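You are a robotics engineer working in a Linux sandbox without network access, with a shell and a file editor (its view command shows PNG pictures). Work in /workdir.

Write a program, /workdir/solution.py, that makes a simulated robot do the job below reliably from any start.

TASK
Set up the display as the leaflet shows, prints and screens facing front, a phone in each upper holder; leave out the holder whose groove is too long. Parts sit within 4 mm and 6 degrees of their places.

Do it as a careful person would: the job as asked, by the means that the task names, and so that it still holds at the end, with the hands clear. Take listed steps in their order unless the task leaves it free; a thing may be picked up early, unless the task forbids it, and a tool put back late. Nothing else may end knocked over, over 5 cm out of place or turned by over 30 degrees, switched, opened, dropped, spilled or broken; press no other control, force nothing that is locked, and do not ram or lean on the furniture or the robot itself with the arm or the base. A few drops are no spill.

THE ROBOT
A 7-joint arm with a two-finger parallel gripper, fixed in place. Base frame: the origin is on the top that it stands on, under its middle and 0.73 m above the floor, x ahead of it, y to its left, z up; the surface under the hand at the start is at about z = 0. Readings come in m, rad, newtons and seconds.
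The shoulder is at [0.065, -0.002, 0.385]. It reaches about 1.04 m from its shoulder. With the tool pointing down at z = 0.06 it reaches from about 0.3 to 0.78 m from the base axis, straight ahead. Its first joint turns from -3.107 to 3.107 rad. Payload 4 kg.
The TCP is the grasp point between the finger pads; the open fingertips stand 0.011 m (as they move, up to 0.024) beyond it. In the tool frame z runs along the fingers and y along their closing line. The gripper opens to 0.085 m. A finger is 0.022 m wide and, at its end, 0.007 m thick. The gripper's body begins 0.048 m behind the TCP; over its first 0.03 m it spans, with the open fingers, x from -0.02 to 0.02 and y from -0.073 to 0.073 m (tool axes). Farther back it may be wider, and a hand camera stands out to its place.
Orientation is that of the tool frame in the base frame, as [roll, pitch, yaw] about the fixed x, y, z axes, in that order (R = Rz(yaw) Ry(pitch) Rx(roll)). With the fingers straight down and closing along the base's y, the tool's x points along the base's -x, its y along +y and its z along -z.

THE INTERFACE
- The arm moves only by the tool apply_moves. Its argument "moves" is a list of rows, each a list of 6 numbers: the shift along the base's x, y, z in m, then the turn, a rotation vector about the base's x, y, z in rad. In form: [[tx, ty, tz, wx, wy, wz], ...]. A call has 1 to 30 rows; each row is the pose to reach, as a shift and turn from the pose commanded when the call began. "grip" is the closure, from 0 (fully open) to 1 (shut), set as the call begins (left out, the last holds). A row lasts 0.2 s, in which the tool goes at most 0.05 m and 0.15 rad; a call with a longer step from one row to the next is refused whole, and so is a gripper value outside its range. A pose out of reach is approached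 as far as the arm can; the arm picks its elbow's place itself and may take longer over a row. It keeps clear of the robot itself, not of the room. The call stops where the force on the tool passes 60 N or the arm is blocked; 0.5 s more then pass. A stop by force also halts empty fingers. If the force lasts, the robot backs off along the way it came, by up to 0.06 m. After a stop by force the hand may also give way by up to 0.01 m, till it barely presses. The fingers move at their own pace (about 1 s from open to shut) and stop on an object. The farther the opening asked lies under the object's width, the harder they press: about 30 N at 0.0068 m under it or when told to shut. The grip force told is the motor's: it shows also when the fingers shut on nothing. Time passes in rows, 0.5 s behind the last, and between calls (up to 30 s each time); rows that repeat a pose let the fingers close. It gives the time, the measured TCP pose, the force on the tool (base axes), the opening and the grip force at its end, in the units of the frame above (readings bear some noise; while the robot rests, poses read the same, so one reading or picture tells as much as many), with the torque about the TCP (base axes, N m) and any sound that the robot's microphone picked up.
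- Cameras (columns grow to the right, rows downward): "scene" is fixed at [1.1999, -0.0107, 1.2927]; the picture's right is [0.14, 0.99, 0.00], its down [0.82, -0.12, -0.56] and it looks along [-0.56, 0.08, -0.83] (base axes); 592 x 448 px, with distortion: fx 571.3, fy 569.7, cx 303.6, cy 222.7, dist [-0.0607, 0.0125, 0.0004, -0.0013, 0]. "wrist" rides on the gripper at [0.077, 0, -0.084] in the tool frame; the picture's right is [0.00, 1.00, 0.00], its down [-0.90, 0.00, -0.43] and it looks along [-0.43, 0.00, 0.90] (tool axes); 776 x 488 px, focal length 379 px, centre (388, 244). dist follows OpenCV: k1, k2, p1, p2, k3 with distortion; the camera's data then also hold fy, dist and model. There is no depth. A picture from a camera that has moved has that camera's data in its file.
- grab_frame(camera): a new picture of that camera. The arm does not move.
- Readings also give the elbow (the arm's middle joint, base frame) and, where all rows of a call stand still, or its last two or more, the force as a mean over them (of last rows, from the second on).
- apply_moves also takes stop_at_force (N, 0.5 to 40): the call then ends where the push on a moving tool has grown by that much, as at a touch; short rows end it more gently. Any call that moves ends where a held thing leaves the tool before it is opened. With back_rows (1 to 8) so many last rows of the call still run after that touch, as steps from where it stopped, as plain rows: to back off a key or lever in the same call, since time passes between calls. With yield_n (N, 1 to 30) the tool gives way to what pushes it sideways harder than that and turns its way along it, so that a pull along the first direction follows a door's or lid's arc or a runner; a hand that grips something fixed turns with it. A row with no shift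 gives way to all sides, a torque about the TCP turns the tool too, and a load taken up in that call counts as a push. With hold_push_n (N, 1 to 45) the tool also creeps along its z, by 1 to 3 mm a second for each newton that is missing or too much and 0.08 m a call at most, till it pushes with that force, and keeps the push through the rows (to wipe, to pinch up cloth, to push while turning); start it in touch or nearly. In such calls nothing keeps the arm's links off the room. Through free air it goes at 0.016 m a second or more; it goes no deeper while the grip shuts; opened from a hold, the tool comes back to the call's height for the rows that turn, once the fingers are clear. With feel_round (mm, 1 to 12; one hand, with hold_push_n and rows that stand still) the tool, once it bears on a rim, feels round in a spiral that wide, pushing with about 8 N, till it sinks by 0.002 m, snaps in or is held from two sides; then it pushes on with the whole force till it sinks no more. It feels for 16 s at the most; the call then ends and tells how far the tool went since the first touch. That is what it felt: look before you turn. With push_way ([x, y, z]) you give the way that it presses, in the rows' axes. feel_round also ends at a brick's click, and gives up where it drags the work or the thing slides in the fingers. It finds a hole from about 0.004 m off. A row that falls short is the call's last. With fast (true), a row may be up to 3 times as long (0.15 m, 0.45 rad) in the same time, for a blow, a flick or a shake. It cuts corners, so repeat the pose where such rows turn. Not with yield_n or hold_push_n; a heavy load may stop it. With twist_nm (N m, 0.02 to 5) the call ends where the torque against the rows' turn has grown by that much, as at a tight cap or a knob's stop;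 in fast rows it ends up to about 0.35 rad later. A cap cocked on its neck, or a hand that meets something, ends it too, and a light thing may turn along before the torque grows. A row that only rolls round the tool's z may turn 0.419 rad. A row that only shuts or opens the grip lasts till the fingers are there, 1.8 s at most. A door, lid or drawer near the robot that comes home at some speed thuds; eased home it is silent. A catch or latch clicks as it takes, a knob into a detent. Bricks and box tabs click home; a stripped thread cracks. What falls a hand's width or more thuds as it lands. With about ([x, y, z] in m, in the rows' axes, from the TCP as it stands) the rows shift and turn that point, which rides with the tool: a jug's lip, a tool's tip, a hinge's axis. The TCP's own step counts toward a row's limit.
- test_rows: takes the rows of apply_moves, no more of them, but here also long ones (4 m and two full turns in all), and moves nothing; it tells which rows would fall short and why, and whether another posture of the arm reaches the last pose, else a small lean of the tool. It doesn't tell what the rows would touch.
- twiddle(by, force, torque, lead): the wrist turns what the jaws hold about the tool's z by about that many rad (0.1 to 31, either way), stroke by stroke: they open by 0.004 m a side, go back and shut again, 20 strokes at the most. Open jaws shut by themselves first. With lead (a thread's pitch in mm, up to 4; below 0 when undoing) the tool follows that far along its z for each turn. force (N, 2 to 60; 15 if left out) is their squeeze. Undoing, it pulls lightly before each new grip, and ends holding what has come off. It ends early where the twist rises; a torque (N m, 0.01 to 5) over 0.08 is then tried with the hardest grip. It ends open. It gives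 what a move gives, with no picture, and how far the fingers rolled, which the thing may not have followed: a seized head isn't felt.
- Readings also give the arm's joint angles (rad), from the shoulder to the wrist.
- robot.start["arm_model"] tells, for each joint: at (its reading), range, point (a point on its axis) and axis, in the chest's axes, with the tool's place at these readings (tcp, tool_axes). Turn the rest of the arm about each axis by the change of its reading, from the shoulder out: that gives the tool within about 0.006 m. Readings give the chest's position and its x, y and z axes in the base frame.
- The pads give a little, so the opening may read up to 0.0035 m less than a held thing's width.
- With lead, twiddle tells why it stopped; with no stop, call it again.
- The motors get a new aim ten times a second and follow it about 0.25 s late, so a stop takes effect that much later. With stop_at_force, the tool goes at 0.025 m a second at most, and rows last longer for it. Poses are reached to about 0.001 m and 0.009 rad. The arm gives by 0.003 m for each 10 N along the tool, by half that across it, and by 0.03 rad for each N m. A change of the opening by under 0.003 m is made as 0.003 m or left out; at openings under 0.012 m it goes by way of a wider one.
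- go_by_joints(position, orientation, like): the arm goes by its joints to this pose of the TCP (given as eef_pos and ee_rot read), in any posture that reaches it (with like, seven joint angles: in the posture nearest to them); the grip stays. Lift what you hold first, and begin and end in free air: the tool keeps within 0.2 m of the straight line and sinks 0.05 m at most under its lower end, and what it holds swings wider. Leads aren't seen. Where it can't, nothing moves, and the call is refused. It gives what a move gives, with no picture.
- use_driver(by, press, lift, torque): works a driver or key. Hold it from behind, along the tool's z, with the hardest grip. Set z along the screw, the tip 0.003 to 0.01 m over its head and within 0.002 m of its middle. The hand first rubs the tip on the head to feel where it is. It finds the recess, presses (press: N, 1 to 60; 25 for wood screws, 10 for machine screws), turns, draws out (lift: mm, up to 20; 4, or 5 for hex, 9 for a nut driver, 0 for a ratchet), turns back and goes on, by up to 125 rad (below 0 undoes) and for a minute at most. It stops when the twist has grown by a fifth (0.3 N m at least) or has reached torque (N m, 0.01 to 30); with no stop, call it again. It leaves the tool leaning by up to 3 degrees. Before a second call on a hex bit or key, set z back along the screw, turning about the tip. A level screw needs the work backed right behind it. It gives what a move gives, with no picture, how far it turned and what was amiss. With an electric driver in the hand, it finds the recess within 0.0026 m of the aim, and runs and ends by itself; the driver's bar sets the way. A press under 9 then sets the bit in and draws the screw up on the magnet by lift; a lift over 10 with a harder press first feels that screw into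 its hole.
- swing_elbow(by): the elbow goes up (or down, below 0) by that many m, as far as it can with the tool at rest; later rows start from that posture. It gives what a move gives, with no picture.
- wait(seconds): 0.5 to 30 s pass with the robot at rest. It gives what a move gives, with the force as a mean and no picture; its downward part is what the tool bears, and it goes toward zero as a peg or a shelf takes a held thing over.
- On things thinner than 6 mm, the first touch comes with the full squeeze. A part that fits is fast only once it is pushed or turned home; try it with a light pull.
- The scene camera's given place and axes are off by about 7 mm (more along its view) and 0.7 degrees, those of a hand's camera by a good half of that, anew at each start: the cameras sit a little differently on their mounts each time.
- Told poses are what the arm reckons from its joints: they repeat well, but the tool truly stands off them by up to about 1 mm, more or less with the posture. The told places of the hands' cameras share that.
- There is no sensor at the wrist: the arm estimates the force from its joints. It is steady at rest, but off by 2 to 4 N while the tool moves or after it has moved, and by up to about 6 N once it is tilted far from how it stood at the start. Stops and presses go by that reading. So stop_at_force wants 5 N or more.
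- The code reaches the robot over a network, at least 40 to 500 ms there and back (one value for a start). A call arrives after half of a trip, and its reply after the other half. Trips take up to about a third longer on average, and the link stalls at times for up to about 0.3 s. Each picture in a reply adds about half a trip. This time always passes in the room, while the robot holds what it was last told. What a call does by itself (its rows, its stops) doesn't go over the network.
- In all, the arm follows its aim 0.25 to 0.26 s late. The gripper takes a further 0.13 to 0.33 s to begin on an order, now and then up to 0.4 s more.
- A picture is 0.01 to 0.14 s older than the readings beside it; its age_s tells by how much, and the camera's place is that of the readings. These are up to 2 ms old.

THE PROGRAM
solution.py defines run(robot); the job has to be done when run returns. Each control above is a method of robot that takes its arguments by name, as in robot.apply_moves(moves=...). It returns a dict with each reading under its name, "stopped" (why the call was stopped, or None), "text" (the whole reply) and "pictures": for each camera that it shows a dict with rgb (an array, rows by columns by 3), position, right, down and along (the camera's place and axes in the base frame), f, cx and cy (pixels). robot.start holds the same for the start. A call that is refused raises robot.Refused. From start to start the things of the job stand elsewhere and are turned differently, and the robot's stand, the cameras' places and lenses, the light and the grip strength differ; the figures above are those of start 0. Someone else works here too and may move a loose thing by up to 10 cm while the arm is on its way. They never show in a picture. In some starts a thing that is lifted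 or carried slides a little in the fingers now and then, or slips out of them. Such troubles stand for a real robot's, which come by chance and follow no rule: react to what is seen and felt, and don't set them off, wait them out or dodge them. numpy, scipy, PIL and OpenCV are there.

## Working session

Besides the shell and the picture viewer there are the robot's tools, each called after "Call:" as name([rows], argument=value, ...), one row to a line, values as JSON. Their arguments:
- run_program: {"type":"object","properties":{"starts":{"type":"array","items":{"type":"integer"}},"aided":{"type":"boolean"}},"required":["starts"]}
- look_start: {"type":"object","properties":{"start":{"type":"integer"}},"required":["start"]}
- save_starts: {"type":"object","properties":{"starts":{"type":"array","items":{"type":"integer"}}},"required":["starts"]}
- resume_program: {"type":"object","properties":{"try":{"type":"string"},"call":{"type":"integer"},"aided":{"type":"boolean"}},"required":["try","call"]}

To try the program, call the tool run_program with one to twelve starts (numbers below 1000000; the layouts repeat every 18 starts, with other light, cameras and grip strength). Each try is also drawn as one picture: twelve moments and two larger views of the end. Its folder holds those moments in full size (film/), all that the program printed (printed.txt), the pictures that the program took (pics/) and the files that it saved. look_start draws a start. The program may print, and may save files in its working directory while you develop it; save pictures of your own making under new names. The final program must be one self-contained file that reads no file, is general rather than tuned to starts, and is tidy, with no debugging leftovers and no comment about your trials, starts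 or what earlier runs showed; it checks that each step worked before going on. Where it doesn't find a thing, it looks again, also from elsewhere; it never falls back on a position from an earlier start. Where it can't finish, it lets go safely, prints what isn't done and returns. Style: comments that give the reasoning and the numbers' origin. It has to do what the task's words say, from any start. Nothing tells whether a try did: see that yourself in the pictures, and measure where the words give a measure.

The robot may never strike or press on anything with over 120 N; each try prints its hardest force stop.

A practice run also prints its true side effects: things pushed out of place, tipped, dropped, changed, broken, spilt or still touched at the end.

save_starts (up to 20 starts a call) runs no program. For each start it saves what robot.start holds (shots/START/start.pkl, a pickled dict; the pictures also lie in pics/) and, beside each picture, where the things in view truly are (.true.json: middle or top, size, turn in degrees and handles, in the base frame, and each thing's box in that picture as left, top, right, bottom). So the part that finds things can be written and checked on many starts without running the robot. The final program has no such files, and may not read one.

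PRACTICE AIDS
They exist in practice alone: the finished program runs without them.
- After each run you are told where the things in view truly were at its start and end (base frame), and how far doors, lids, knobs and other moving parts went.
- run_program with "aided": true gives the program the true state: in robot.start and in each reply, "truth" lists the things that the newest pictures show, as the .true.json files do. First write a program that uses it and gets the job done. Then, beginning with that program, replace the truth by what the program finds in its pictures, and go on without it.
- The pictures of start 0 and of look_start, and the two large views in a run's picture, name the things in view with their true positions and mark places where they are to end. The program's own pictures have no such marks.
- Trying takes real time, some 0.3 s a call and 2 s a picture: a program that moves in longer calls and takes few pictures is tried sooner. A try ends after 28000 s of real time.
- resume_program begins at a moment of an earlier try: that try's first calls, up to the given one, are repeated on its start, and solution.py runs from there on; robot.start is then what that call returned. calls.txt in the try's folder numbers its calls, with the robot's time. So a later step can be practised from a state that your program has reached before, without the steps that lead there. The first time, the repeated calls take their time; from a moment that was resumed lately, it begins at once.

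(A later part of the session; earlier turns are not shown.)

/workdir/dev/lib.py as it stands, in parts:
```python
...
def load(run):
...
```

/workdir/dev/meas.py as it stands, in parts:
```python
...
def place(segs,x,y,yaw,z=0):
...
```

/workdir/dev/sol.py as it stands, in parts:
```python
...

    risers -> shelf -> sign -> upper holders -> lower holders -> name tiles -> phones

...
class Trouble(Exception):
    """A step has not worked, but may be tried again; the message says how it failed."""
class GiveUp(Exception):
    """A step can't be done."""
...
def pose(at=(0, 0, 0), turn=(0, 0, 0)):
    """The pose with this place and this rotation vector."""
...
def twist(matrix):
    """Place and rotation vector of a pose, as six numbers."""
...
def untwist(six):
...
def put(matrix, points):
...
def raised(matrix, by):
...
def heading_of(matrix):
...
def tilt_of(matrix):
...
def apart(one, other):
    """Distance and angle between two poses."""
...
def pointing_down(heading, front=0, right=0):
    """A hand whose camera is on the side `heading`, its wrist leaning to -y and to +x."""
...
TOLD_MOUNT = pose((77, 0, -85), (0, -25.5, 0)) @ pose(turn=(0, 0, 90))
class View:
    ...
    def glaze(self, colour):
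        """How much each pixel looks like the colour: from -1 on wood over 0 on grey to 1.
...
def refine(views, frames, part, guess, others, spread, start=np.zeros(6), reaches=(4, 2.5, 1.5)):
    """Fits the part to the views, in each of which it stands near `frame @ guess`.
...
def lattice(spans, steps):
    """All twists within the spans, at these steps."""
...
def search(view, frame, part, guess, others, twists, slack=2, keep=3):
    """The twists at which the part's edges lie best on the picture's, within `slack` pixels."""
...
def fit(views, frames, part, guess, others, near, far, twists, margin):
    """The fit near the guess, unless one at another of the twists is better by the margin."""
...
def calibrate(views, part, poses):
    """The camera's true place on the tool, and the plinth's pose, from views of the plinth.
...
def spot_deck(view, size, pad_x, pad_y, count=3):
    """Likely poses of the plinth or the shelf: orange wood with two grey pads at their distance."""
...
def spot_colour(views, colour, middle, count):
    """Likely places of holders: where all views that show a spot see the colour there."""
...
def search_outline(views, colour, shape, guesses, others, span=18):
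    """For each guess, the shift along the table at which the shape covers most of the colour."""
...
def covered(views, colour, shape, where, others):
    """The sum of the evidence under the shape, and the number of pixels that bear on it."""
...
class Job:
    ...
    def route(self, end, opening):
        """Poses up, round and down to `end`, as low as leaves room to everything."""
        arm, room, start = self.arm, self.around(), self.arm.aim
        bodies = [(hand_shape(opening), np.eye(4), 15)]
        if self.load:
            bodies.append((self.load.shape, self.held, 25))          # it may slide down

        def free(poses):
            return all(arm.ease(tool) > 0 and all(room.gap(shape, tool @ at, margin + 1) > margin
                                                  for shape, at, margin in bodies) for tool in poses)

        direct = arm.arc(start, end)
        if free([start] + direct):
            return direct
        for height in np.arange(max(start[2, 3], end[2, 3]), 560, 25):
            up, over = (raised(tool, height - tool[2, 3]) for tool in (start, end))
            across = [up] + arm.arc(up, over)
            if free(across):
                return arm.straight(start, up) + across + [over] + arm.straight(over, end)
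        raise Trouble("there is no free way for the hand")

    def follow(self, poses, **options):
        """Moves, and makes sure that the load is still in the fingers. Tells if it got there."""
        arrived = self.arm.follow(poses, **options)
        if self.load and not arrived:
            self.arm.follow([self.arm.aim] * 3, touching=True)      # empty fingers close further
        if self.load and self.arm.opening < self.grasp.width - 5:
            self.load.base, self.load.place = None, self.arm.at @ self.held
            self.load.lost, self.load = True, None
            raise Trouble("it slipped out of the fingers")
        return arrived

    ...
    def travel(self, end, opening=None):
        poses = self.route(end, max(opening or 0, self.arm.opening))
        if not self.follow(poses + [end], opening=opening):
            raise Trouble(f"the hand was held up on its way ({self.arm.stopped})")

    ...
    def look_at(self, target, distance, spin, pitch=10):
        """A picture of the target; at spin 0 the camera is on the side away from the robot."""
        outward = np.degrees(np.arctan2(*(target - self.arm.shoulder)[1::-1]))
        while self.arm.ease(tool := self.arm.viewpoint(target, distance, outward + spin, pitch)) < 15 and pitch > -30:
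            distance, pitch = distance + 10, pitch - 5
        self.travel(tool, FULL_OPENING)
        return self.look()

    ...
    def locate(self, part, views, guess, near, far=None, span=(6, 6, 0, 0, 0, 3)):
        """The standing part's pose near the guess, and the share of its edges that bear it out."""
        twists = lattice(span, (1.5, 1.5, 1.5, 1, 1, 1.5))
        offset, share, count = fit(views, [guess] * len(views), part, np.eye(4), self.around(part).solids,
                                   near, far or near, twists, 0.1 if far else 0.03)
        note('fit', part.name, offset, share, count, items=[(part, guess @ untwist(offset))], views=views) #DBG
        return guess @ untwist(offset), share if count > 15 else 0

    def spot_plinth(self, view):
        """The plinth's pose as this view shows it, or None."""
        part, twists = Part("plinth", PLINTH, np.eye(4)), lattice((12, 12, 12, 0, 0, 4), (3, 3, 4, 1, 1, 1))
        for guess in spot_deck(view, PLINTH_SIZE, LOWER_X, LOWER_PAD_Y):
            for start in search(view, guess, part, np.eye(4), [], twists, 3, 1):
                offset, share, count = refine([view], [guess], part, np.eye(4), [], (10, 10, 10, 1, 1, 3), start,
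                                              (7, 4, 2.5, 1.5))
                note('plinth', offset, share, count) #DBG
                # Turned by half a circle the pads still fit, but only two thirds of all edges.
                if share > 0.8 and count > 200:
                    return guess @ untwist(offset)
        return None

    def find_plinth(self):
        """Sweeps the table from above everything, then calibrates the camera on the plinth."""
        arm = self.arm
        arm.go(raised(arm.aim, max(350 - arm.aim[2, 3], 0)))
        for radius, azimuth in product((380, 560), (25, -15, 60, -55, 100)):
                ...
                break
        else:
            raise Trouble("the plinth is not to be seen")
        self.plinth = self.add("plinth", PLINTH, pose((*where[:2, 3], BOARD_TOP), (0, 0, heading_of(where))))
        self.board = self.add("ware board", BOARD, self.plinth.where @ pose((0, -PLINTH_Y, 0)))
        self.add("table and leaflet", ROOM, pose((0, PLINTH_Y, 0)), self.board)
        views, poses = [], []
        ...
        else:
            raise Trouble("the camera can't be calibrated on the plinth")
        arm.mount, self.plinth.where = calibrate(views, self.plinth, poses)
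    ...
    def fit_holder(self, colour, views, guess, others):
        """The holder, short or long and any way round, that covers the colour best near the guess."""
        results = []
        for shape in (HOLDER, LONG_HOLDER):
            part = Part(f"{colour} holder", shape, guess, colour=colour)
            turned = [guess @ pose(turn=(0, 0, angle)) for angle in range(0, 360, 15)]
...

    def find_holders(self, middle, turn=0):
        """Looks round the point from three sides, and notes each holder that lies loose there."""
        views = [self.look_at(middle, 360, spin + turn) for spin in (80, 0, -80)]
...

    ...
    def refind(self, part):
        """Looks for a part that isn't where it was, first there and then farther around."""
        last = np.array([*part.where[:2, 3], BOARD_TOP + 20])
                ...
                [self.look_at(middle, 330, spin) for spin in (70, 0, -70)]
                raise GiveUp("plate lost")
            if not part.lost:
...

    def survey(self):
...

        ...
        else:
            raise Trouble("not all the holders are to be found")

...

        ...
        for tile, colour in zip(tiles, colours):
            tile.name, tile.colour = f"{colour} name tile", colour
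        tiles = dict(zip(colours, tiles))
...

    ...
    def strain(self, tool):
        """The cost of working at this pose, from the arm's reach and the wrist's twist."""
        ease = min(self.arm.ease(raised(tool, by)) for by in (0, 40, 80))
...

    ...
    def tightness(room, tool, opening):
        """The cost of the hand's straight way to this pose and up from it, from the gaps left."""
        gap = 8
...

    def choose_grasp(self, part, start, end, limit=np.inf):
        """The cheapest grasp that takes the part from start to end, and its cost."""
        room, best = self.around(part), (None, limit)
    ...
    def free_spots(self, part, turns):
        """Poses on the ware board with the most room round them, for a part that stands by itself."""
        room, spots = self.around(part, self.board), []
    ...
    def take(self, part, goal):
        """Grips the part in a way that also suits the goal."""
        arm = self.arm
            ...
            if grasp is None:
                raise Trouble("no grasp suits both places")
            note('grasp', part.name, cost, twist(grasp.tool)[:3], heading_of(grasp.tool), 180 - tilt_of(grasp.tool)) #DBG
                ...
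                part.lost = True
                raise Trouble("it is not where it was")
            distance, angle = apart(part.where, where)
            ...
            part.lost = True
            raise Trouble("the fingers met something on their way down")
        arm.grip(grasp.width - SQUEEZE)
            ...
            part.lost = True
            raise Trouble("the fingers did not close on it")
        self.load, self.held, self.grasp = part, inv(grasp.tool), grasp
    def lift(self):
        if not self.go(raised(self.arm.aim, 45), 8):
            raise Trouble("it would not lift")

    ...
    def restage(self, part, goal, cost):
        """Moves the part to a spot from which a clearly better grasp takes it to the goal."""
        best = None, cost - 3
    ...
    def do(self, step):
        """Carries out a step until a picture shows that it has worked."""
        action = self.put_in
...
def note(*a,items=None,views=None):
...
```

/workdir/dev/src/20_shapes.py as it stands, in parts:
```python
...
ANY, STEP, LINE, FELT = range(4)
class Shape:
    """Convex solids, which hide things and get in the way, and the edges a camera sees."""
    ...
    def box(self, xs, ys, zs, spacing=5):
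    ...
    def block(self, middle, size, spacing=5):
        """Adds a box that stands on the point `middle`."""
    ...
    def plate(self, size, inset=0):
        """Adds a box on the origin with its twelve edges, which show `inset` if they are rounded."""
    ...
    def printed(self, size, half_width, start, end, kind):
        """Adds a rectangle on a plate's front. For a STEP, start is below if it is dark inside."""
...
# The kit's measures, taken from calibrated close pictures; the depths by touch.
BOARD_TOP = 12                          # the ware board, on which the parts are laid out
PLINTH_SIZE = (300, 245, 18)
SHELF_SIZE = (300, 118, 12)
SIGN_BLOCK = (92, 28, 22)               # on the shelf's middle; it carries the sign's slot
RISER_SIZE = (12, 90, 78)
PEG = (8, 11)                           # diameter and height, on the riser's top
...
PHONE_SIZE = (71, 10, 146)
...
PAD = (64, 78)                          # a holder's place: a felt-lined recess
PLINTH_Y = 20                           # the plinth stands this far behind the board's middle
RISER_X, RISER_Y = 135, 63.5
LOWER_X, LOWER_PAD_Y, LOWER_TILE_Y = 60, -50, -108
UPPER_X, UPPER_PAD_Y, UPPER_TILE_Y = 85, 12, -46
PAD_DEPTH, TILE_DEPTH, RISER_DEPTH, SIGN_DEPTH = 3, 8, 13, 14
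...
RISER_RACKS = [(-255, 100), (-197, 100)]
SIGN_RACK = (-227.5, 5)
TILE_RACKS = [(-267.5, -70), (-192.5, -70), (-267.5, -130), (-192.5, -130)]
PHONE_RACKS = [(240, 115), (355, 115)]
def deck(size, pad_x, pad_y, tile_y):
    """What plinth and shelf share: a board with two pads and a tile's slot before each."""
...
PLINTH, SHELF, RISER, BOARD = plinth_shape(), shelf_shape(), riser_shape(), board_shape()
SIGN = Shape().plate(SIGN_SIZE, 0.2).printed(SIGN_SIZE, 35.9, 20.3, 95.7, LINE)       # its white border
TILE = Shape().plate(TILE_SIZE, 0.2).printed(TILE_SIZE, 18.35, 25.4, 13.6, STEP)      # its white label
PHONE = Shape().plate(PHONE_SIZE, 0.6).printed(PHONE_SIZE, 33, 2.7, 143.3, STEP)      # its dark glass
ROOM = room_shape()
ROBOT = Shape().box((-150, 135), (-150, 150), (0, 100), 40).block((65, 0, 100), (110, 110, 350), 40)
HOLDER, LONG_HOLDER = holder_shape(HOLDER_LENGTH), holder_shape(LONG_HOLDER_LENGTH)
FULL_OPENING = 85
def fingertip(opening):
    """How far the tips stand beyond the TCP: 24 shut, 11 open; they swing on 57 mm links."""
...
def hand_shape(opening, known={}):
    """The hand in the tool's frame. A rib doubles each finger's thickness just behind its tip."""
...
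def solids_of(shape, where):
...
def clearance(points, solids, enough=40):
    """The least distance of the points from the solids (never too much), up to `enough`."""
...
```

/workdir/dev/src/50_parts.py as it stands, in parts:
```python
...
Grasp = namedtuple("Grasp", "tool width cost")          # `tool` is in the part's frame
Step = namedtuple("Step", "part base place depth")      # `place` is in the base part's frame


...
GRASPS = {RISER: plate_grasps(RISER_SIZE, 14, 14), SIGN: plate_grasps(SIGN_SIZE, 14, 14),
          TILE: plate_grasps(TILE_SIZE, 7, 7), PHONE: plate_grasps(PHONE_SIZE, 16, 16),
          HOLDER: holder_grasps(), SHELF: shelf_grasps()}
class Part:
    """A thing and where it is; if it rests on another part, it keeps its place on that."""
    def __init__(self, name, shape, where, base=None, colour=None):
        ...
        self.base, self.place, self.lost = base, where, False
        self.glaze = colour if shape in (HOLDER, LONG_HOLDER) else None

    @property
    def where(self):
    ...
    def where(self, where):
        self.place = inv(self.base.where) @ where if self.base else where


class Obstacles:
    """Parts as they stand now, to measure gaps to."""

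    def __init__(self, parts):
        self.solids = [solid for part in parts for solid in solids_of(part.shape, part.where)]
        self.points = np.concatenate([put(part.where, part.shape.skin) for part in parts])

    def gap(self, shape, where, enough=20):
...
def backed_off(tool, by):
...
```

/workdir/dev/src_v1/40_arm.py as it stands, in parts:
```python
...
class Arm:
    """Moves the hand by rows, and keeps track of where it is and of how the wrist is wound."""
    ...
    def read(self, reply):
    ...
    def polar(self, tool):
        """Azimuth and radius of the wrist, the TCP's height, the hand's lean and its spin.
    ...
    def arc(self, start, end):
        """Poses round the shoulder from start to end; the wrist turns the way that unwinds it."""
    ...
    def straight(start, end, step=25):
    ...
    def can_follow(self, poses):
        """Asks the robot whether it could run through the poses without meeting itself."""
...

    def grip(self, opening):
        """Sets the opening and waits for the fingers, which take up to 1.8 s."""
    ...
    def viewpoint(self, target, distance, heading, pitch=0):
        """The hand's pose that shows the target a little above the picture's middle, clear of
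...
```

View /tmp/a.png

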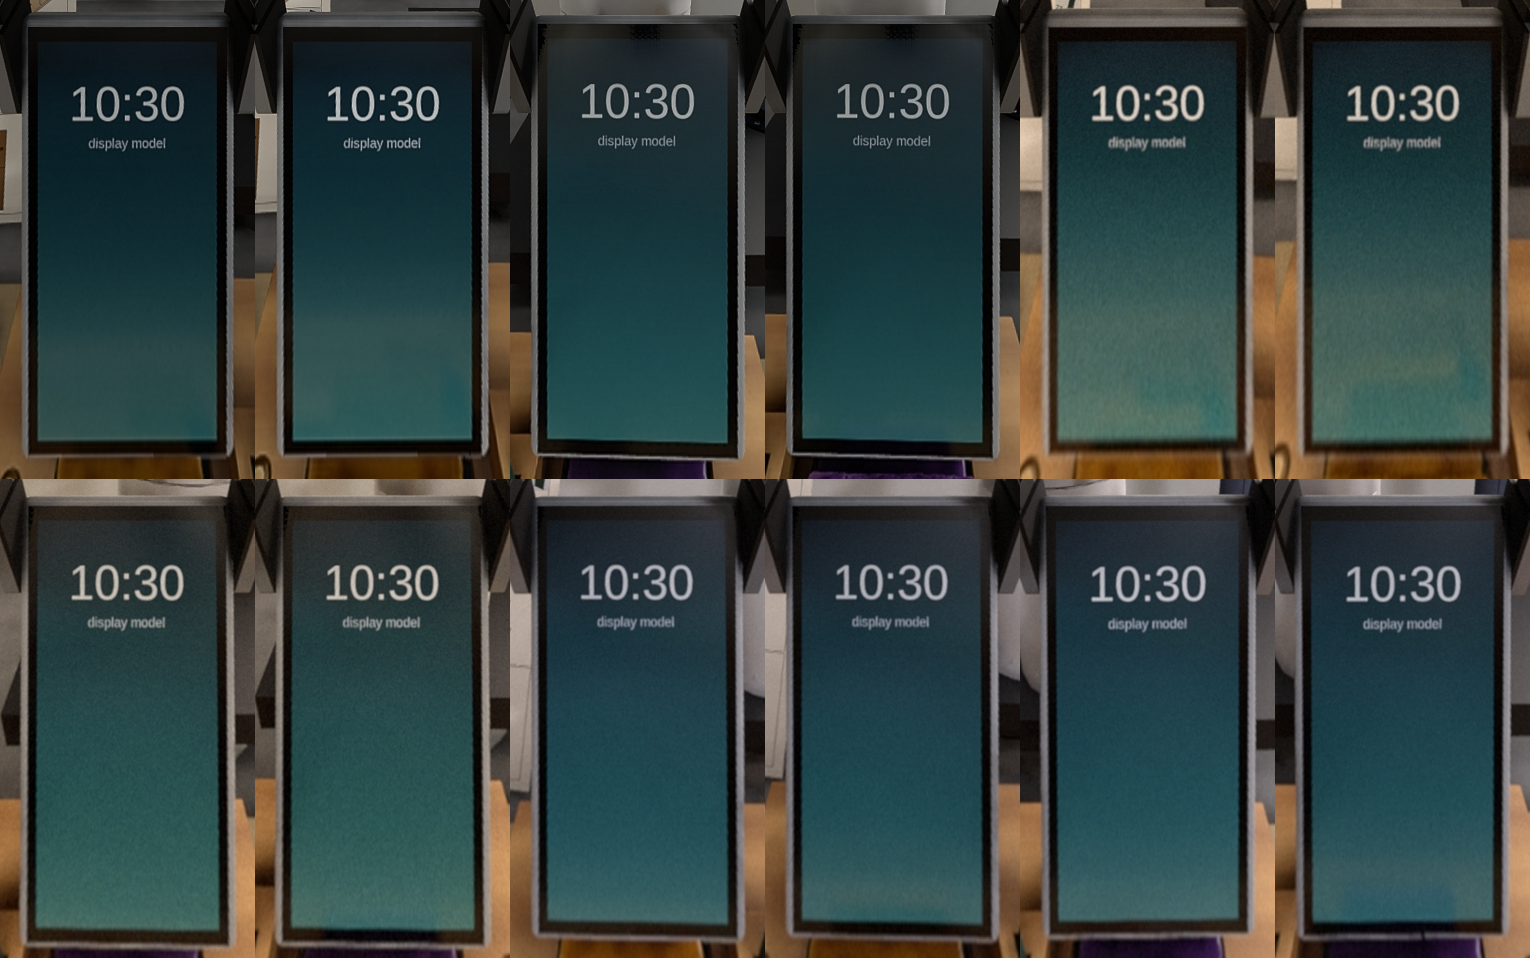

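```bash
cd /workdir/dev; cp -r src src_v2; python3 - <<'E'
import re
p='src/20_shapes.py'; s=open(p).read()
s=s.replace('''PHONE = Shape().plate(PHONE_SIZE, 0.6).printed(PHONE_SIZE, 33, 2.7, 143.3, STEP)      # its dark glass
''','''PHONE = (Shape().plate(PHONE_SIZE, 0.5).printed(PHONE_SIZE, 33, 2.6, 143.4, STEP)     # its dark glass
         .printed(PHONE_SIZE, 29.9, 138.6, 7.2, STEP))                                # and its lit screen
''')
s=s.replace('''ROBOT = Shape().box((-150, 135), (-150, 150), (0, 100), 40).block((65, 0, 100), (110, 110, 350), 40)
''','''# The robot's mounting plate, with the arm's foot and a mast on it.
ROBOT = (Shape().box((-120, 120), (-130, 215), (0, 102), 20).block((65, 0, 100), (100, 100, 350), 40)
         .block((-60, 165, 100), (80, 80, 900), 40))
''')
open(p,'w').write(s)

p='src/50_parts.py'; s=open(p).read()
s=s.replace('''Step = namedtuple("Step", "part base place depth")      # `place` is in the base part's frame
''','''

class Step:
    """A part that goes `depth` down into its base. It is let go at `entry` and comes to rest
    at `place`, both in the base's frame."""

    def __init__(self, part, base, place, depth, entry=None):
        self.part, self.base, self.place, self.depth = part, base, place, depth
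        self.entry = place if entry is None else entry
        self.deck = base.base if base.glaze else base       # the plinth or the shelf under it
        self.misses = []                                    # where the part has come down on the rim

    @property
    def goal(self):
        return self.base.where @ self.entry

    def error(self):
        """How far the part's middle and its axes are off, as last seen."""
        if self.part.lost or self.part.base is not self.base:
            return np.inf, np.inf
        middle = pose((0, 0, self.part.shape.skin[:, 2].max() / 2))
        return apart(self.place @ middle, self.part.place @ middle)

    def within(self, distance, angle):
        return all(np.less(self.error(), (distance, angle)))
''')
s=s.replace('''        self.glaze = colour if shape in (HOLDER, LONG_HOLDER) else None
''','''        self.glaze = colour if shape in (HOLDER, LONG_HOLDER) else None
        self.home = self.where          # where it can be put down, if it has to be
''')
open(p,'w').write(s)

p='src/40_arm.py'; s=open(p).read()
s=re.sub(r'    def can_follow.*?\n\n    def grip','    def grip',s,flags=re.S)
open(p,'w').write(s)
E
cat > src/60_job.py <<'E'
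# -------------------------------------------------------------------------------- the job

APPROACH = 50           # the open hand's straight way to and from a part, along the fingers
SQUEEZE = 8             # an opening this far under a part's width gives the full 30 N
TOUCH = 8               # N; the force reading alone wanders by 4 N in a move
HOVER = 10              # a part is measured this far above its slot
GOOD = (2.5, 3.5)       # mm and degrees: the task's limits, less what the pictures may err by
ALLOWED = (4, 6)
COLOURS = ("yellow", "purple", "white", "red")

# At rest a phone leans on the back roll and has its foot against the front one, with no play.
# Held more upright it has 2 mm to spare on each side, and slides to its rest when let go.
PHONE_REST = pose((0, -10, 6.5), (-20, 0, 0))
PHONE_ENTRY = pose((0, -8.2, 5.6), (-11, 0, 0))


class Job:
    def __init__(self, robot):
        self.arm = Arm(robot)
        self.parts = [Part("robot", ROBOT, np.eye(4))]
        self.plinth = self.board = None
        self.steps = []
        self.load = self.held = self.grasp = None       # the part in the fingers, its pose in the tool

    def add(self, *arguments, **options):
        self.parts.append(Part(*arguments, **options))
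        return self.parts[-1]

    def around(self, *parts):
        return Obstacles([other for other in self.parts if other not in (*parts, self.load)])

    # ---- moving

    def route(self, end, opening):
        """Poses up, round and down to `end`, as low as leaves room to everything."""
        arm, room, start = self.arm, self.around(), self.arm.aim
        bodies = [(hand_shape(opening), np.eye(4), 15)]
        if self.load:
            bodies.append((self.load.shape, self.held, 25))          # it may slide down

        def free(poses):
            return all(arm.ease(tool) > 0 and all(room.gap(shape, tool @ at, margin + 1) > margin
                                                  for shape, at, margin in bodies) for tool in poses)

        direct = arm.arc(start, end)
        if free([start] + direct):
            return direct
        for height in np.arange(max(start[2, 3], end[2, 3]), 560, 25):
            up, over = (raised(tool, height - tool[2, 3]) for tool in (start, end))
            across = [up] + arm.arc(up, over)
            if free(across):
                return arm.straight(start, up) + across + [over] + arm.straight(over, end)
        raise Trouble("there is no free way for the hand")

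    def follow(self, poses, **options):
        """Moves, and makes sure that the load is still in the fingers. Tells if it got there."""
        arrived = self.arm.follow(poses, **options)
        if self.load and not arrived:
            self.arm.follow([self.arm.aim] * 3, touching=True)      # empty fingers close further
        if self.load and self.arm.opening < self.grasp.width - 5:
            self.load.base, self.load.place = None, self.arm.at @ self.held
            self.load.lost, self.load = True, None
            raise Trouble("it slipped out of the fingers")
        return arrived

    def go(self, end, step=25, **options):
        return self.follow(self.arm.straight(self.arm.aim, end, step), **options)

    def travel(self, end, opening=None):
        poses = self.route(end, max(opening or 0, self.arm.opening))
        if not self.follow(poses + [end], opening=opening):
            raise Trouble("the hand was held up on its way")

    def look(self):
        view = self.arm.look()
        if self.board:
            view.wood = solids_of(BOARD, self.board.where)[:1]
        if self.load:
            view.load = solids_of(self.load.shape, view.tool @ self.held)
        return view

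    def look_at(self, target, distance, spin, pitch=10):
        """A picture of the target; at spin 0 the camera is on the side away from the robot."""
        arm, room = self.arm, self.around()
        outward = np.degrees(np.arctan2(*(target - arm.shoulder)[1::-1]))
        for more in range(12):
            tool = arm.viewpoint(target, distance + 10 * more, outward + spin, max(pitch - 5 * more, -30))
            if arm.ease(tool) > 15 and room.gap(hand_shape(FULL_OPENING), tool, 25) > 20:
                break
        self.travel(tool, FULL_OPENING)
        return self.look()

    # ---- finding

    def locate(self, part, views, guess, near, far=None, span=(6, 6, 0, 0, 0, 3)):
        """The standing part's pose near the guess, and the share of its edges that bear it out."""
        twists = lattice(span, (1.5, 1.5, 1.5, 1, 1, 1.5))
        offset, share, count = fit(views, [guess] * len(views), part, np.eye(4), self.around(part).solids,
                                   near, far or near, twists, 0.1 if far else 0.03)
        note('fit', part.name, offset, share, count, items=[(part, guess @ untwist(offset))], views=views) #DBG
        return guess @ untwist(offset), share if count > 15 else 0

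    def refresh(self, deck, views):
        """Measures the plinth or the shelf in the views that measure a part on it, so that the
        arm's and the camera's errors cancel. Tells whether it is still there."""
        where, share = self.locate(deck, views, deck.where, (2, 2, 0.5, 0.1, 0.1, 0.5), span=(3, 3, 0, 0, 0, 0))
        if share > 0.5:
            deck.where = where
        return share > 0.5 or share == 0

    def spot_plinth(self, view):
        """The plinth's pose as this view shows it, or None."""
        part, twists = Part("plinth", PLINTH, np.eye(4)), lattice((12, 12, 12, 0, 0, 4), (3, 3, 4, 1, 1, 1))
        for guess in spot_deck(view, PLINTH_SIZE, LOWER_X, LOWER_PAD_Y):
            for start in search(view, guess, part, np.eye(4), [], twists, 3, 1):
                offset, share, count = refine([view], [guess], part, np.eye(4), [], (10, 10, 10, 1, 1, 3), start,
                                              (7, 4, 2.5, 1.5))
                note('plinth', offset, share, count) #DBG
                # Turned by half a circle the pads still fit, but only two thirds of all edges.
                if share > 0.8 and count > 200:
                    return guess @ untwist(offset)
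        return None

    def find_plinth(self):
        """Sweeps the table from above everything, then calibrates the camera on the plinth."""
        arm = self.arm
        arm.go(raised(arm.aim, max(350 - arm.aim[2, 3], 0)))
        for radius, azimuth in product((380, 560), (25, -15, 60, -55, 100)):
            where = self.spot_plinth(self.look_at(put(pose(turn=(0, 0, azimuth)), (radius, 0, 30)), 480, 0, 15))
            if where is not None:
                break
        else:
            raise Trouble("the plinth is not to be seen")
        self.plinth = self.add("plinth", PLINTH, pose((*where[:2, 3], BOARD_TOP), (0, 0, heading_of(where))))
        self.board = self.add("ware board", BOARD, self.plinth.where @ pose((0, -PLINTH_Y, 0)))
        self.add("table and leaflet", ROOM, pose((0, PLINTH_Y, 0)), self.board)
        views, poses = [], []
        for x, spin in ((0, -110), (-150, 0), (150, 0), (0, 110), (60, 55), (-60, -55), (0, 0)):
            view = self.look_at(put(self.plinth.where, (x, -25, PLINTH_SIZE[2])), 300, spin)
            if (where := self.spot_plinth(view)) is not None:
                views.append(view), poses.append(where)
            if len(views) == 4:
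                break
        else:
            raise Trouble("the camera can't be calibrated on the plinth")
        arm.mount, self.plinth.where = calibrate(views, self.plinth, poses)
        self.board.where = self.plinth.where @ pose((0, -PLINTH_Y, 0))
        # The bare ware board before the plinth is the colour chart: against grey it has
        # 12 % more red than green and 17 % less blue.
        strip = solids_of(Shape().block((0, -160, -1), (280, 50, 1), 100), self.plinth.where)
        wood = np.median(np.concatenate([view.rgb[view.cover(strip) & ~view.cover(view.fingers, 5)]
                                         for view in views]), axis=0)
        arm.balance = wood[1] / wood * (1.12, 1, 0.83)
        note('mount', twist(inv(TOLD_MOUNT) @ arm.mount), twist(self.plinth.where), arm.balance) #DBG

    def fit_holder(self, colour, views, guess, others):
        """The holder, short or long and any way round, that covers the colour best near the guess."""
        results = []
        for shape in (HOLDER, LONG_HOLDER):
            part = Part(f"{colour} holder", shape, guess, colour=colour)
            turned = [guess @ pose(turn=(0, 0, angle)) for angle in range(0, 360, 15)]
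            best, second = search_outline(views, colour, shape, turned, others)[:2]
            for where in (best, second, best @ pose(turn=(0, 0, 180))):
                offset, share, _ = refine(views, [where] * len(views), part, np.eye(4), others, (10, 10, 0.3, 0.1, 0.1, 10))
                total, pixels = covered(views, colour, shape, where @ untwist(offset), others)
                results.append((total, total / max(pixels, 1), share, shape, where @ untwist(offset)))
        total, fill, share, shape, where = max(results, key=lambda result: result[0])
        note('holder', colour, shape is HOLDER, fill, share, twist(inv(self.plinth.where) @ where), [int(r[0]) for r in results]) #DBG
        return (total, shape, where) if fill > 0.4 and share > 0.6 else None

    def find_holders(self, middle, turn=0):
        """Looks round the point from three sides, and notes each holder that lies loose there."""
        views = [self.look_at(middle, 360, spin + turn) for spin in (80, 0, -80)]
        for colour in COLOURS:
            known = {part.shape: part for part in self.parts if part.glaze == colour}
            loose = [part for part in known.values() if part.base is None]
            if known and not loose:
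                continue
            others = self.around(*[part for part in self.parts if part.glaze and part.base is None]).solids
            found = [self.fit_holder(colour, views, guess, others) for guess in spot_colour(views, colour, middle, 3)]
            taken = []
            for _, shape, where in sorted(filter(None, found), key=lambda entry: -entry[0]):
                if any(shape is other or apart(where, place)[0] < 45 for other, place in taken):
                    continue
                taken.append((shape, where))
                if shape not in known:
                    self.add(f"{colour} holder", shape, where, colour=colour)
                elif known[shape].base is None:
                    known[shape].stands_at(where)

    def find_shelf(self, shelf, middle, spin=0):
        view = self.look_at(middle, 400, spin)
        fits = [self.locate(shelf, [view], guess, (10, 10, 10, 10, 10, 5), span=(9, 9, 0, 0, 0, 4.5))
                for guess in spot_deck(view, SHELF_SIZE, UPPER_X, UPPER_PAD_Y)]
        where, share = max(fits, key=lambda entry: entry[1])
        if share > 0.7:                 # wrong poses get less than 0.5
            shelf.stands_at(where)
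        return view

    def refind(self, part):
        """Looks for a part that isn't where it was, first there and then farther around."""
        last = np.array([*part.where[:2, 3], BOARD_TOP + 20])
        for shift, turn in (((0, 0), 0), ((0, 0), 40), ((120, 0), 0), ((-120, 0), 0), ((0, -120), 0), ((0, 120), 0)):
            middle = last + self.board.where[:3, :2] @ shift
            if part.glaze:
                self.find_holders(middle, turn)
            elif part.shape is SHELF:
                self.find_shelf(part, middle, turn)
            elif part.shape is PLINTH:
                view = self.look_at(middle, 400, turn)
                if (where := self.spot_plinth(view)) is not None:
                    part.stands_at(pose((*where[:2, 3], BOARD_TOP), (0, 0, heading_of(where))))
            else:
                views = [self.look_at(middle, 330, spin) for spin in (70, 0, -70)]
                for guess in (part.home, part.where):
                    where, share = self.locate(part, views, guess, (3, 3, 0.2, 0.3, 0.3, 2), (8, 8, 0.2, 2, 0.3, 5), (15, 15, 0, 0, 0, 6))
                    if share > 0.6 and part.lost:
                        part.stands_at(where)
                if part.lost:
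                    raise GiveUp("plate lost")
            if not part.lost:
                return
        raise GiveUp(f"the {part.name} is not to be found")

    def survey(self):
        """Finds all the parts, and lists the leaflet's steps."""
        plinth, board = self.plinth, self.board
        risers = [self.add("riser", RISER, pose((x, y, 0)), board) for x, y in RISER_RACKS]
        sign = self.add("sign", SIGN, pose((*SIGN_RACK, 0)), board)
        tiles = [self.add("name tile", TILE, pose((x, y, 0)), board) for x, y in TILE_RACKS]
        phones = [self.add("phone", PHONE, pose((x, y, 0)), board) for x, y in PHONE_RACKS]

        for x, y in ((300, -50), (300, -110), (380, 20), (-330, -50), (0, -100)):
            self.find_holders(put(board.where, (x, y, 20)))
            holders = {part.colour: part for part in self.parts if part.shape is HOLDER}
            if len(holders) == len(COLOURS):
                break
        else:
            raise Trouble("not all the holders are to be found")

        shelf = Part("shelf", SHELF, board.where @ pose((-330, -20, 0)))
        shelf.lost = True
        view = self.find_shelf(shelf, put(shelf.where, (0, 0, 20)))
        if shelf.lost:
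            self.refind(shelf)
        self.parts.append(shelf)

        covers = [view.cover(solids_of(TILE, tile.where)) for tile in tiles]
        colours = max(permutations(COLOURS), key=lambda order: sum(view.glaze(colour)[cover].mean()
                                                                   for colour, cover in zip(order, covers)))
        for tile, colour in zip(tiles, colours):
            tile.name, tile.colour = f"{colour} name tile", colour
        tiles = dict(zip(colours, tiles))
        note('tiles', colours) #DBG

        low, high = PLINTH_SIZE[2], SHELF_SIZE[2]
        foot = low - RISER_DEPTH
        steps = [Step(riser, plinth, pose((side * RISER_X, RISER_Y, foot)), RISER_DEPTH)
                 for riser, side in zip(risers[::-1], (1, -1))]
        steps += [Step(shelf, plinth, pose((0, RISER_Y, foot + RISER_SIZE[2])), PEG[1]),
                  Step(sign, shelf, pose((0, 0, high + SIGN_BLOCK[2] - SIGN_DEPTH)), SIGN_DEPTH)]
        places = [("yellow", shelf, -UPPER_X, UPPER_PAD_Y, UPPER_TILE_Y, high),
                  ("purple", shelf, UPPER_X, UPPER_PAD_Y, UPPER_TILE_Y, high),
                  ("white", plinth, -LOWER_X, LOWER_PAD_Y, LOWER_TILE_Y, low),
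                  ("red", plinth, LOWER_X, LOWER_PAD_Y, LOWER_TILE_Y, low)]
        steps += [Step(holders[colour], base, pose((x, y, top - PAD_DEPTH)), PAD_DEPTH)
                  for colour, base, x, y, _, top in places]
        steps += [Step(tiles[colour], base, pose((x, y, top - TILE_DEPTH)), TILE_DEPTH)
                  for colour, base, x, _, y, top in places]
        steps += [Step(phone, holders[colour], PHONE_REST, 24, PHONE_ENTRY)
                  for phone, colour in zip(phones, ("yellow", "purple"))]
        self.steps = steps

    # ---- planning

    def strain(self, tool):
        """The cost of working at this pose, from the arm's reach and the wrist's twist."""
        ease = min(self.arm.ease(raised(tool, by)) for by in (0, 40, 80))
        spin = abs(self.arm.polar(tool)[5])
        return max(25 - ease, 0) / 8 + max(spin - 110, 0) / 20 if ease > 3 and spin < 172 else np.inf

    @staticmethod
    def tightness(room, tool, opening):
        """The cost of the hand's straight way to this pose and up from it, from the gaps left."""
        gap = 8
        for each in (tool, backed_off(tool, 20), backed_off(tool, APPROACH), raised(tool, 20), raised(tool, 50)):
            if (gap := room.gap(hand_shape(opening), each, gap)) < 1.5:
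                return np.inf
        return (8 - gap) / 2

    def choose_grasp(self, part, start, end, limit=np.inf):
        """The cheapest grasp that takes the part from start to end, and its cost."""
        room, best = self.around(part), (None, limit)
        rough = [(grasp.cost + self.strain(start @ grasp.tool) + self.strain(end @ grasp.tool), grasp)
                 for grasp in GRASPS[part.shape]]
        for cost, grasp in sorted(rough, key=lambda entry: entry[0]):
            for where, spare in ((end, 5), (start, 9)):
                if cost < best[1]:
                    cost += self.tightness(room, where @ grasp.tool, min(grasp.width + spare, FULL_OPENING))
            if cost < best[1]:
                best = grasp, cost
        return best

    def free_spots(self, part, turns):
        """Poses on the ware board with the most room round them, for a part that stands by itself."""
        room, spots = self.around(part, self.board), []
        racks = Obstacles([self.board]).solids[1:]
        inner = 175 - np.abs(part.shape.skin[:, :2]).max()
        for x, y, turn in product(range(-390, 391, 30), np.arange(-inner, inner + 1, 27), turns):
            where = self.board.where @ pose((x, y, 0), (0, 0, turn))
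            above = raised(where, 30)   # off the table, which is among the obstacles
            gap = min(room.gap(part.shape, above, 35), clearance(put(where, part.shape.skin), racks + room.solids[1:], 35))
            if gap > 8:
                spots.append((gap - norm(where[:2, 3] - part.where[:2, 3]) / 50, where))
        return [where for _, where in sorted(spots, key=lambda spot: -spot[0])]

    # ---- handling

    def make_room(self, step):
        """Slides the plinth forward if the shelf would come to lie on the robot's mounting plate.

        The open fingertips stand in the two pads and draw it by their front rims.
        """
        robot, plinth = Obstacles(self.parts[:1]), self.plinth
        for _ in range(3):
            way = next((way for way in range(45) if robot.gap(SHELF, plinth.where @ pose((0, -way, 0)) @ step.place) > 4), None)
            if way is None:
                raise GiveUp("the plinth stands too near the robot")
            if way == 0:
                return
            rim = LOWER_PAD_Y - PAD[1] / 2 + 11         # a finger is 22 wide
            tips = pose((0, rim + 8, PLINTH_SIZE[2] - PAD_DEPTH)) @ pointing_down(-90)
            tool = backed_off(plinth.where @ tips, fingertip(FULL_OPENING))
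            self.travel(raised(tool, APPROACH), FULL_OPENING)
            self.go(raised(tool, 10))
            self.go(raised(tool, -5), 1.5, touching=True, stop_at_force=TOUCH)
            forward = -plinth.where[:3, 1]
            self.go(pose(forward * (8 + way + 3)) @ raised(self.arm.aim, -0.5), 2, touching=True, stop_at_force=25)
            self.go(pose(-forward * 3) @ raised(self.arm.aim, 4), 4)
            self.withdraw()
            self.refind(plinth.mark_lost())
            note('slid', way, twist(inv(self.board.where) @ plinth.where)) #DBG
        raise GiveUp("the plinth would not slide")

    def take(self, part, goal):
        """Grips the part in a way that also suits the goal."""
        arm = self.arm
        for _ in range(4):
            grasp, cost = self.choose_grasp(part, part.where, goal)
            if grasp is None:
                raise Trouble("no grasp suits both places")
            note('grasp', part.name, cost, twist(grasp.tool)[:3], heading_of(grasp.tool), 180 - tilt_of(grasp.tool)) #DBG
            self.travel(backed_off(part.where @ grasp.tool, APPROACH), min(grasp.width + 9, FULL_OPENING))
            # In its rack or slot, a plate may lean by its play.
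            lean = 5 if part.shape in (SIGN, PHONE) else 0
            view = self.look()
            where, share = self.locate(part, [view], part.where, (3, 3, 0.2, 0.3, 0.3, 2),
                                       (4, 4, 0.2, 0.3 + lean, 0.3, 3), (6, 6, 0, lean, 0, 3))
            if share < 0.55:
                part.lost = True
                raise Trouble("it is not where it was")
            distance, angle = apart(part.where, where)
            part.where = where
            if distance < 4 and angle < 4:
                break
        tool = part.where @ grasp.tool
        arm.go(backed_off(tool, APPROACH - 10))
        if not arm.go(tool, 4, stop_at_force=TOUCH):
            self.withdraw()
            part.lost = True
            raise Trouble("the fingers met something on their way down")
        arm.grip(grasp.width - SQUEEZE)
        note('gripped', arm.opening, arm.force, twist(inv(tool) @ arm.at)) #DBG
        if not -4 < arm.opening - grasp.width < 2:
            arm.grip(min(grasp.width + 9, FULL_OPENING))
            self.withdraw()
            part.lost = True
            raise Trouble("the fingers did not close on it")
        self.load, self.held, self.grasp = part, inv(grasp.tool), grasp
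        return view

    def lift(self):
        """Draws the load straight out of its rack or slot, and above any holder."""
        axis = (self.arm.aim @ self.held)[:3, 2]
        if not self.go(pose(axis * 50) @ self.arm.aim, 8):
            raise Trouble("it would not lift")

    def withdraw(self):
        self.arm.go(backed_off(self.arm.aim, APPROACH), 8)

    def release(self, base):
        part, self.load = self.load, None
        part.base = base
        part.where = self.arm.at @ self.held
        self.arm.grip(min(self.grasp.width + 5, FULL_OPENING))
        self.withdraw()

    def measure_load(self, view):
        """Fits the held part to the picture. If it has slid between the pads, then downward."""
        part, view.load = self.load, []
        down = -view.tool[2, :3]
        upright = pose(turn=(0, np.degrees(np.arctan2(down[0], down[2])), 0))
        # Seen edge-on, a riser doesn't show a swing; gripped at its middle, it has none.
        swing = 0 if part.shape is RISER else 8
        twists = lattice((swing / 4, 0, 9, 0, swing, 0), (1,) * 6) + (0, 0, 8, 0, 0, 0)
        offset, share, count = fit([view], [view.tool @ upright], part, inv(upright) @ self.held, self.around().solids,
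                                   (0.5, 0.5, 0.4, 0.25, 0.6 if part.shape is PHONE else 0.25, 0.3),
                                   (0.5 + swing / 6, 0.5, 10, 0.25, 0.3 + swing / 4, 0.3), twists, 0.25 if part.glaze else 0.15)
        self.held = upright @ untwist(offset) @ inv(upright) @ self.held
        view.load = solids_of(part.shape, view.tool @ self.held)
        note('held', part.name, offset, share, count, items=[(part, view.tool @ self.held)], views=[view]) #DBG

    def sight(self, step):
        """Measures the load and its slot in the same two pictures."""
        # A riser hides its own slot from the camera, so that is seen from beside it first.
        aside = -30 * np.sign(step.place[0, 3]) if step.part.shape is RISER else 0
        hover = raised(step.goal, step.depth + HOVER)
        beside = raised(hover @ pose((aside, 0, 0)), 16) @ inv(self.held)
        if apart(self.arm.aim, beside)[0] > 60:
            self.travel(beside)
        else:
            self.go(raised(self.arm.aim, beside[2, 3] - self.arm.aim[2, 3]), 8)
            self.go(beside, 8)
        views = [self.look()]
        self.measure_load(views[0])
        self.go(hover @ inv(self.held), 8)
        views.append(self.look())
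        self.measure_load(views[1])
        if not self.refresh(step.deck, views):
            step.deck.lost = True
            raise Trouble(f"the {step.deck.name} is not where it was")

    def peck(self, step):
        """Lowers the load where it is likeliest to go in, given the misses so far. Tells if it did.

        The camera looks along y, so that is the less sure direction.
        """
        arm, goal, axes = self.arm, step.goal, step.base.where[:3, :3]
        shifts = lattice((3, 3, 0), (0.2, 0.2, 1))
        side, square = int(np.sqrt(len(shifts))), ((shifts * (1.3, 0.8, 0)) ** 2).sum(1)
        chance = np.exp(-square / 0.6) + 0.1 * np.exp(-square / 3)
        for miss in step.misses:
            chance *= 1 - 0.9 * np.exp(-(((shifts - miss)[:, :2] / 0.6) ** 4).sum(1))
        shift = shifts[cv2.GaussianBlur(chance.reshape(side, side), (0, 0), 2.2).argmax()]
        aim = pose(axes @ shift) @ goal @ inv(self.held)
        self.follow([raised(aim, step.depth + 3)] * 2, touching=True)
        self.go(raised(aim, -5), 1.5, touching=True, stop_at_force=TOUCH)
        miss = axes.T @ ((arm.at @ self.held)[:3, 3] - goal[:3, 3])
        note('down', shift, miss, twist(inv(goal) @ arm.at @ self.held)[3:], arm.force) #DBG
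        if miss[2] < max(step.depth / 4, 3):
            return True
        step.misses.append(miss)
        return False

    def set_down(self, where):
        """Stands the load on something flat, or in its rack."""
        part = self.load
        self.go(raised(self.arm.aim, 20), 8)
        self.travel(raised(where, 50) @ inv(self.held))
        self.measure_load(self.look())
        self.go(raised(where, 40) @ inv(self.held), 8)
        self.go(raised(where, -8) @ inv(self.held), 2, touching=True, stop_at_force=TOUCH)
        self.release(None)
        part.stands_at(where)

    def restage(self, part, goal, cost):
        """Moves the part to a spot from which a clearly better grasp takes it to the goal."""
        best = None, cost - 3
        for where in self.free_spots(part, range(0, 360, 90))[:40:3]:
            _, onward = self.choose_grasp(part, where, goal, best[1])
            grasp, there = self.choose_grasp(part, part.where, where, 20)
            if grasp and max(onward, there) < best[1]:
                best = where, max(onward, there)
        note('restage', part.name, cost, best[1], None if best[0] is None else twist(inv(self.board.where) @ best[0])) #DBG
        if best[0] is not None:
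            self.take(part, best[0])
            self.lift()
            self.set_down(best[0])

    def put_in(self, step):
        part = step.part
        if part.glaze and (cost := self.choose_grasp(part, part.where, step.goal)[1]) > 10:
            self.restage(part, step.goal, cost)
        self.take(part, step.goal)
        self.lift()
        for _ in range(4):
            self.sight(step)
            if self.peck(step):
                return self.release(step.base)
            if part.shape is RISER:
                # A miss with one end swings it in the fingers. Stood on the plinth, it is level again.
                part.home = self.plinth.where @ pose((step.place[0, 3] / 2, RISER_Y - 15, PLINTH_SIZE[2]))
                break
        raise Trouble("it missed its place")

    def settle(self, step):
        """Sets a part right that is in its place but leans or has shifted, without taking it out."""
        view = self.take(step.part, step.goal)
        self.refresh(step.deck, [view])
        self.go(raised(step.goal, 0.5) @ inv(self.held), 1.5, touching=True, stop_at_force=2 * TOUCH)
        self.release(step.base)

    # ---- checking

    def measure(self, step, views):
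        """Notes where a part that has been put in now is."""
        part = step.part
        lean = 6 if part.shape in (SIGN, PHONE) else 0
        where, share = self.locate(part, views, part.where, (1.5, 1.5, 0.5, 0.4, 0.3, 1), (3, 3, 3, 1 + lean, 1, 2),
                                   (3, 3, 3, lean, 0, 0))
        part.lost = share < 0.5
        if not part.lost:
            part.where = where
        note('rests', part.name, twist(inv(step.place) @ part.place), np.array(step.error())) #DBG

    def do(self, step):
        """Carries out a step until a picture shows that it has worked."""
        part = step.part
        for _ in range(12):
            try:
                for each in (step.deck, part):
                    if each.lost:
                        self.refind(each)
                if step.within(*GOOD):
                    return
                if step.within(7, 8):
                    self.settle(step)
                else:
                    if step.base is self.plinth and part.shape in (RISER, SHELF):
                        self.make_room(self.steps[2])
                    self.put_in(step)
                if part.shape is PHONE:
                    part.place = step.place
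                views = [self.look()]
                self.refresh(step.deck, views)
                self.measure(step, views)
            except Trouble as trouble:
                print(f"{part.name}: {trouble}")
                note('TROUBLE', part.name, trouble) #DBG
                self.put_back()
        if not step.within(*ALLOWED):
            raise GiveUp(f"the {part.name} does not get to its place")

    def put_back(self):
        if self.load:
            self.set_down(self.load.home)

    def inspect(self, steps):
        """Looks at the display from three sides and sets right what has shifted, until all is well."""
        for _ in range(4):
            middle = put(self.plinth.where, (0, 0, 100))
            views = [self.look_at(middle, 340, spin, -10) for spin in (60, 0, -60)]
            self.refresh(self.plinth, views)
            for step in steps:
                if step.part.shape is not RISER:        # the shelf hides them, and sits on their pegs
                    self.measure(step, views)
            wrong = [step for step in steps if not step.within(*GOOD)]
            if not wrong:
                return
            for step in wrong:
                self.do(step)

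    def finish(self):
        """Lets go of the load, if there is one, and takes the hand well above everything."""
        try:
            self.put_back()
        except Trouble:
            if self.load:
                self.go(raised(self.arm.aim, -300), 3, touching=True, stop_at_force=TOUCH)
                self.release(None)
        self.arm.go(raised(self.arm.aim, max(380 - self.arm.aim[2, 3], 0)))


def run(robot):
    job = Job(robot)
    try:
        job.find_plinth()
        job.survey()
        for number, step in enumerate(job.steps):
            if step is job.steps[-2]:       # a holder can't be set right so easily with a phone in it
                job.inspect(job.steps[:number])
            job.do(step)
        job.inspect(job.steps)
    except (Trouble, GiveUp, robot.Refused) as trouble:
        print(f"Stopped: {trouble}")
    job.finish()
    left = [step.part.name for step in job.steps if not step.within(*ALLOWED)]
    print("The display is set up." if job.steps and not left else f"Not in place: {', '.join(left) or 'all parts'}.")
E
python3 - <<'E'
p='/workdir/dev/src/50_parts.py'; s=open(p).read()
s=s.replace('''        self.place = inv(self.base.where) @ where if self.base else where
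''','''        self.place = inv(self.base.where) @ where if self.base else where

    def stands_at(self, where):
        """Notes that it has been found, or put down, outside the display."""
        self.base, self.place, self.home, self.lost = None, where, where, False

    def mark_lost(self):
        self.lost = True
        return self
''')
open(p,'w').write(s)
E
python3 build.py hook.py
cat > t18.py <<'E'
from lib import *
got=pickle.load(open('phones.pkl','rb')); rng=np.random.default_rng(0)
P=Part('phone',PHONE,np.eye(4))
for run,t,w,v in got:
    v.rgb=cv2.GaussianBlur(v.raw.astype(np.float32),(0,0),.6); v.load=[]
    res=[]
    for k in range(5):
        if 'held' in t:
            held=inv(v.tool)@w; down=-v.tool[2,:3]; up=pose(turn=(0,np.degrees(np.arctan2(down[0],down[2])),0))
            if k: held=up@untwist([0,0,(0,-5,0,-8)[k-1],0,(1,0,-3,2)[k-1],0])@inv(up)@held
            for rep in range(2):
                tw=lattice((2,0,9,0,8,0),(1,)*6)+(0,0,8,0,0,0)
                o,sh,c=fit([v],[v.tool@up],P,inv(up)@held,[],(.5,.5,.4,.25,.6,.3),(1.8,.5,10,.25,2.3,.3),tw,.15)
                held=up@untwist(o)@inv(up)@held
            r=twist(inv(w)@v.tool@held)
        else:
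            g=w@untwist([0,(0,1,-1,0,0)[k],0,(0,0,1,3,-3)[k],0,0])
            o,sh,c=fit([v],[g],P,np.eye(4),[],(1.5,1.5,.5,.4,.3,1),(3,3,3,7,1,2),lattice((3,3,3,6,0,0),(1.5,1.5,1.5,1,1,1.5)),.1)
            r=twist(inv(w)@g@untwist(o))
        res.append(f'({r[1]:.1f} {r[2]:.1f} {r[3]:.1f}|{sh:.2f})')
    print(run[4:],t[:8],' '.join(res))
E
python3 t18.py
```

```text
start4 272 fit  (-0.5 -0.6 -0.5|0.93) (-0.5 -0.6 -0.5|0.91) (-0.5 -0.9 -0.7|0.84) (-0.4 -1.1 -0.6|0.83) (-0.5 -0.9 -0.7|0.82)
start4 280 held (-0.0 -0.3 -0.2|0.94) (0.0 -0.4 -0.2|0.90) (0.0 -0.3 -0.2|0.93) (-0.0 -0.1 0.0|0.88) (0.0 -0.3 -0.2|0.93)
start4 282 held (0.0 -0.3 -0.2|0.93) (0.1 -0.4 -0.2|0.91) (0.1 -0.4 -0.2|0.91) (0.0 -0.1 0.0|0.89) (0.1 -0.5 -0.4|0.86)
start4 289 fit  (0.4 -0.7 -0.1|0.97) (2.3 -0.3 0.9|0.91) (2.4 -0.3 0.9|0.92) (2.4 -0.2 1.0|0.91) (2.4 -0.3 0.9|0.92)
start4 292 fit  (0.7 -0.3 0.2|0.80) (2.1 -0.1 0.8|0.82) (3.1 0.1 1.6|0.90) (3.1 0.1 1.6|0.91) (3.1 0.1 1.6|0.90)
start4 300 held (-0.8 0.8 -0.5|0.85) (-0.9 0.8 -0.6|0.86) (-0.7 0.8 -0.4|0.85) (-0.8 0.8 -0.5|0.84) (-0.9 0.8 -0.6|0.86)
start4 302 held (-0.6 0.7 -0.4|0.82) (-0.7 0.8 -0.6|0.84) (-0.7 0.8 -0.5|0.84) (-0.7 0.8 -0.5|0.83) (-0.7 0.8 -0.6|0.84)
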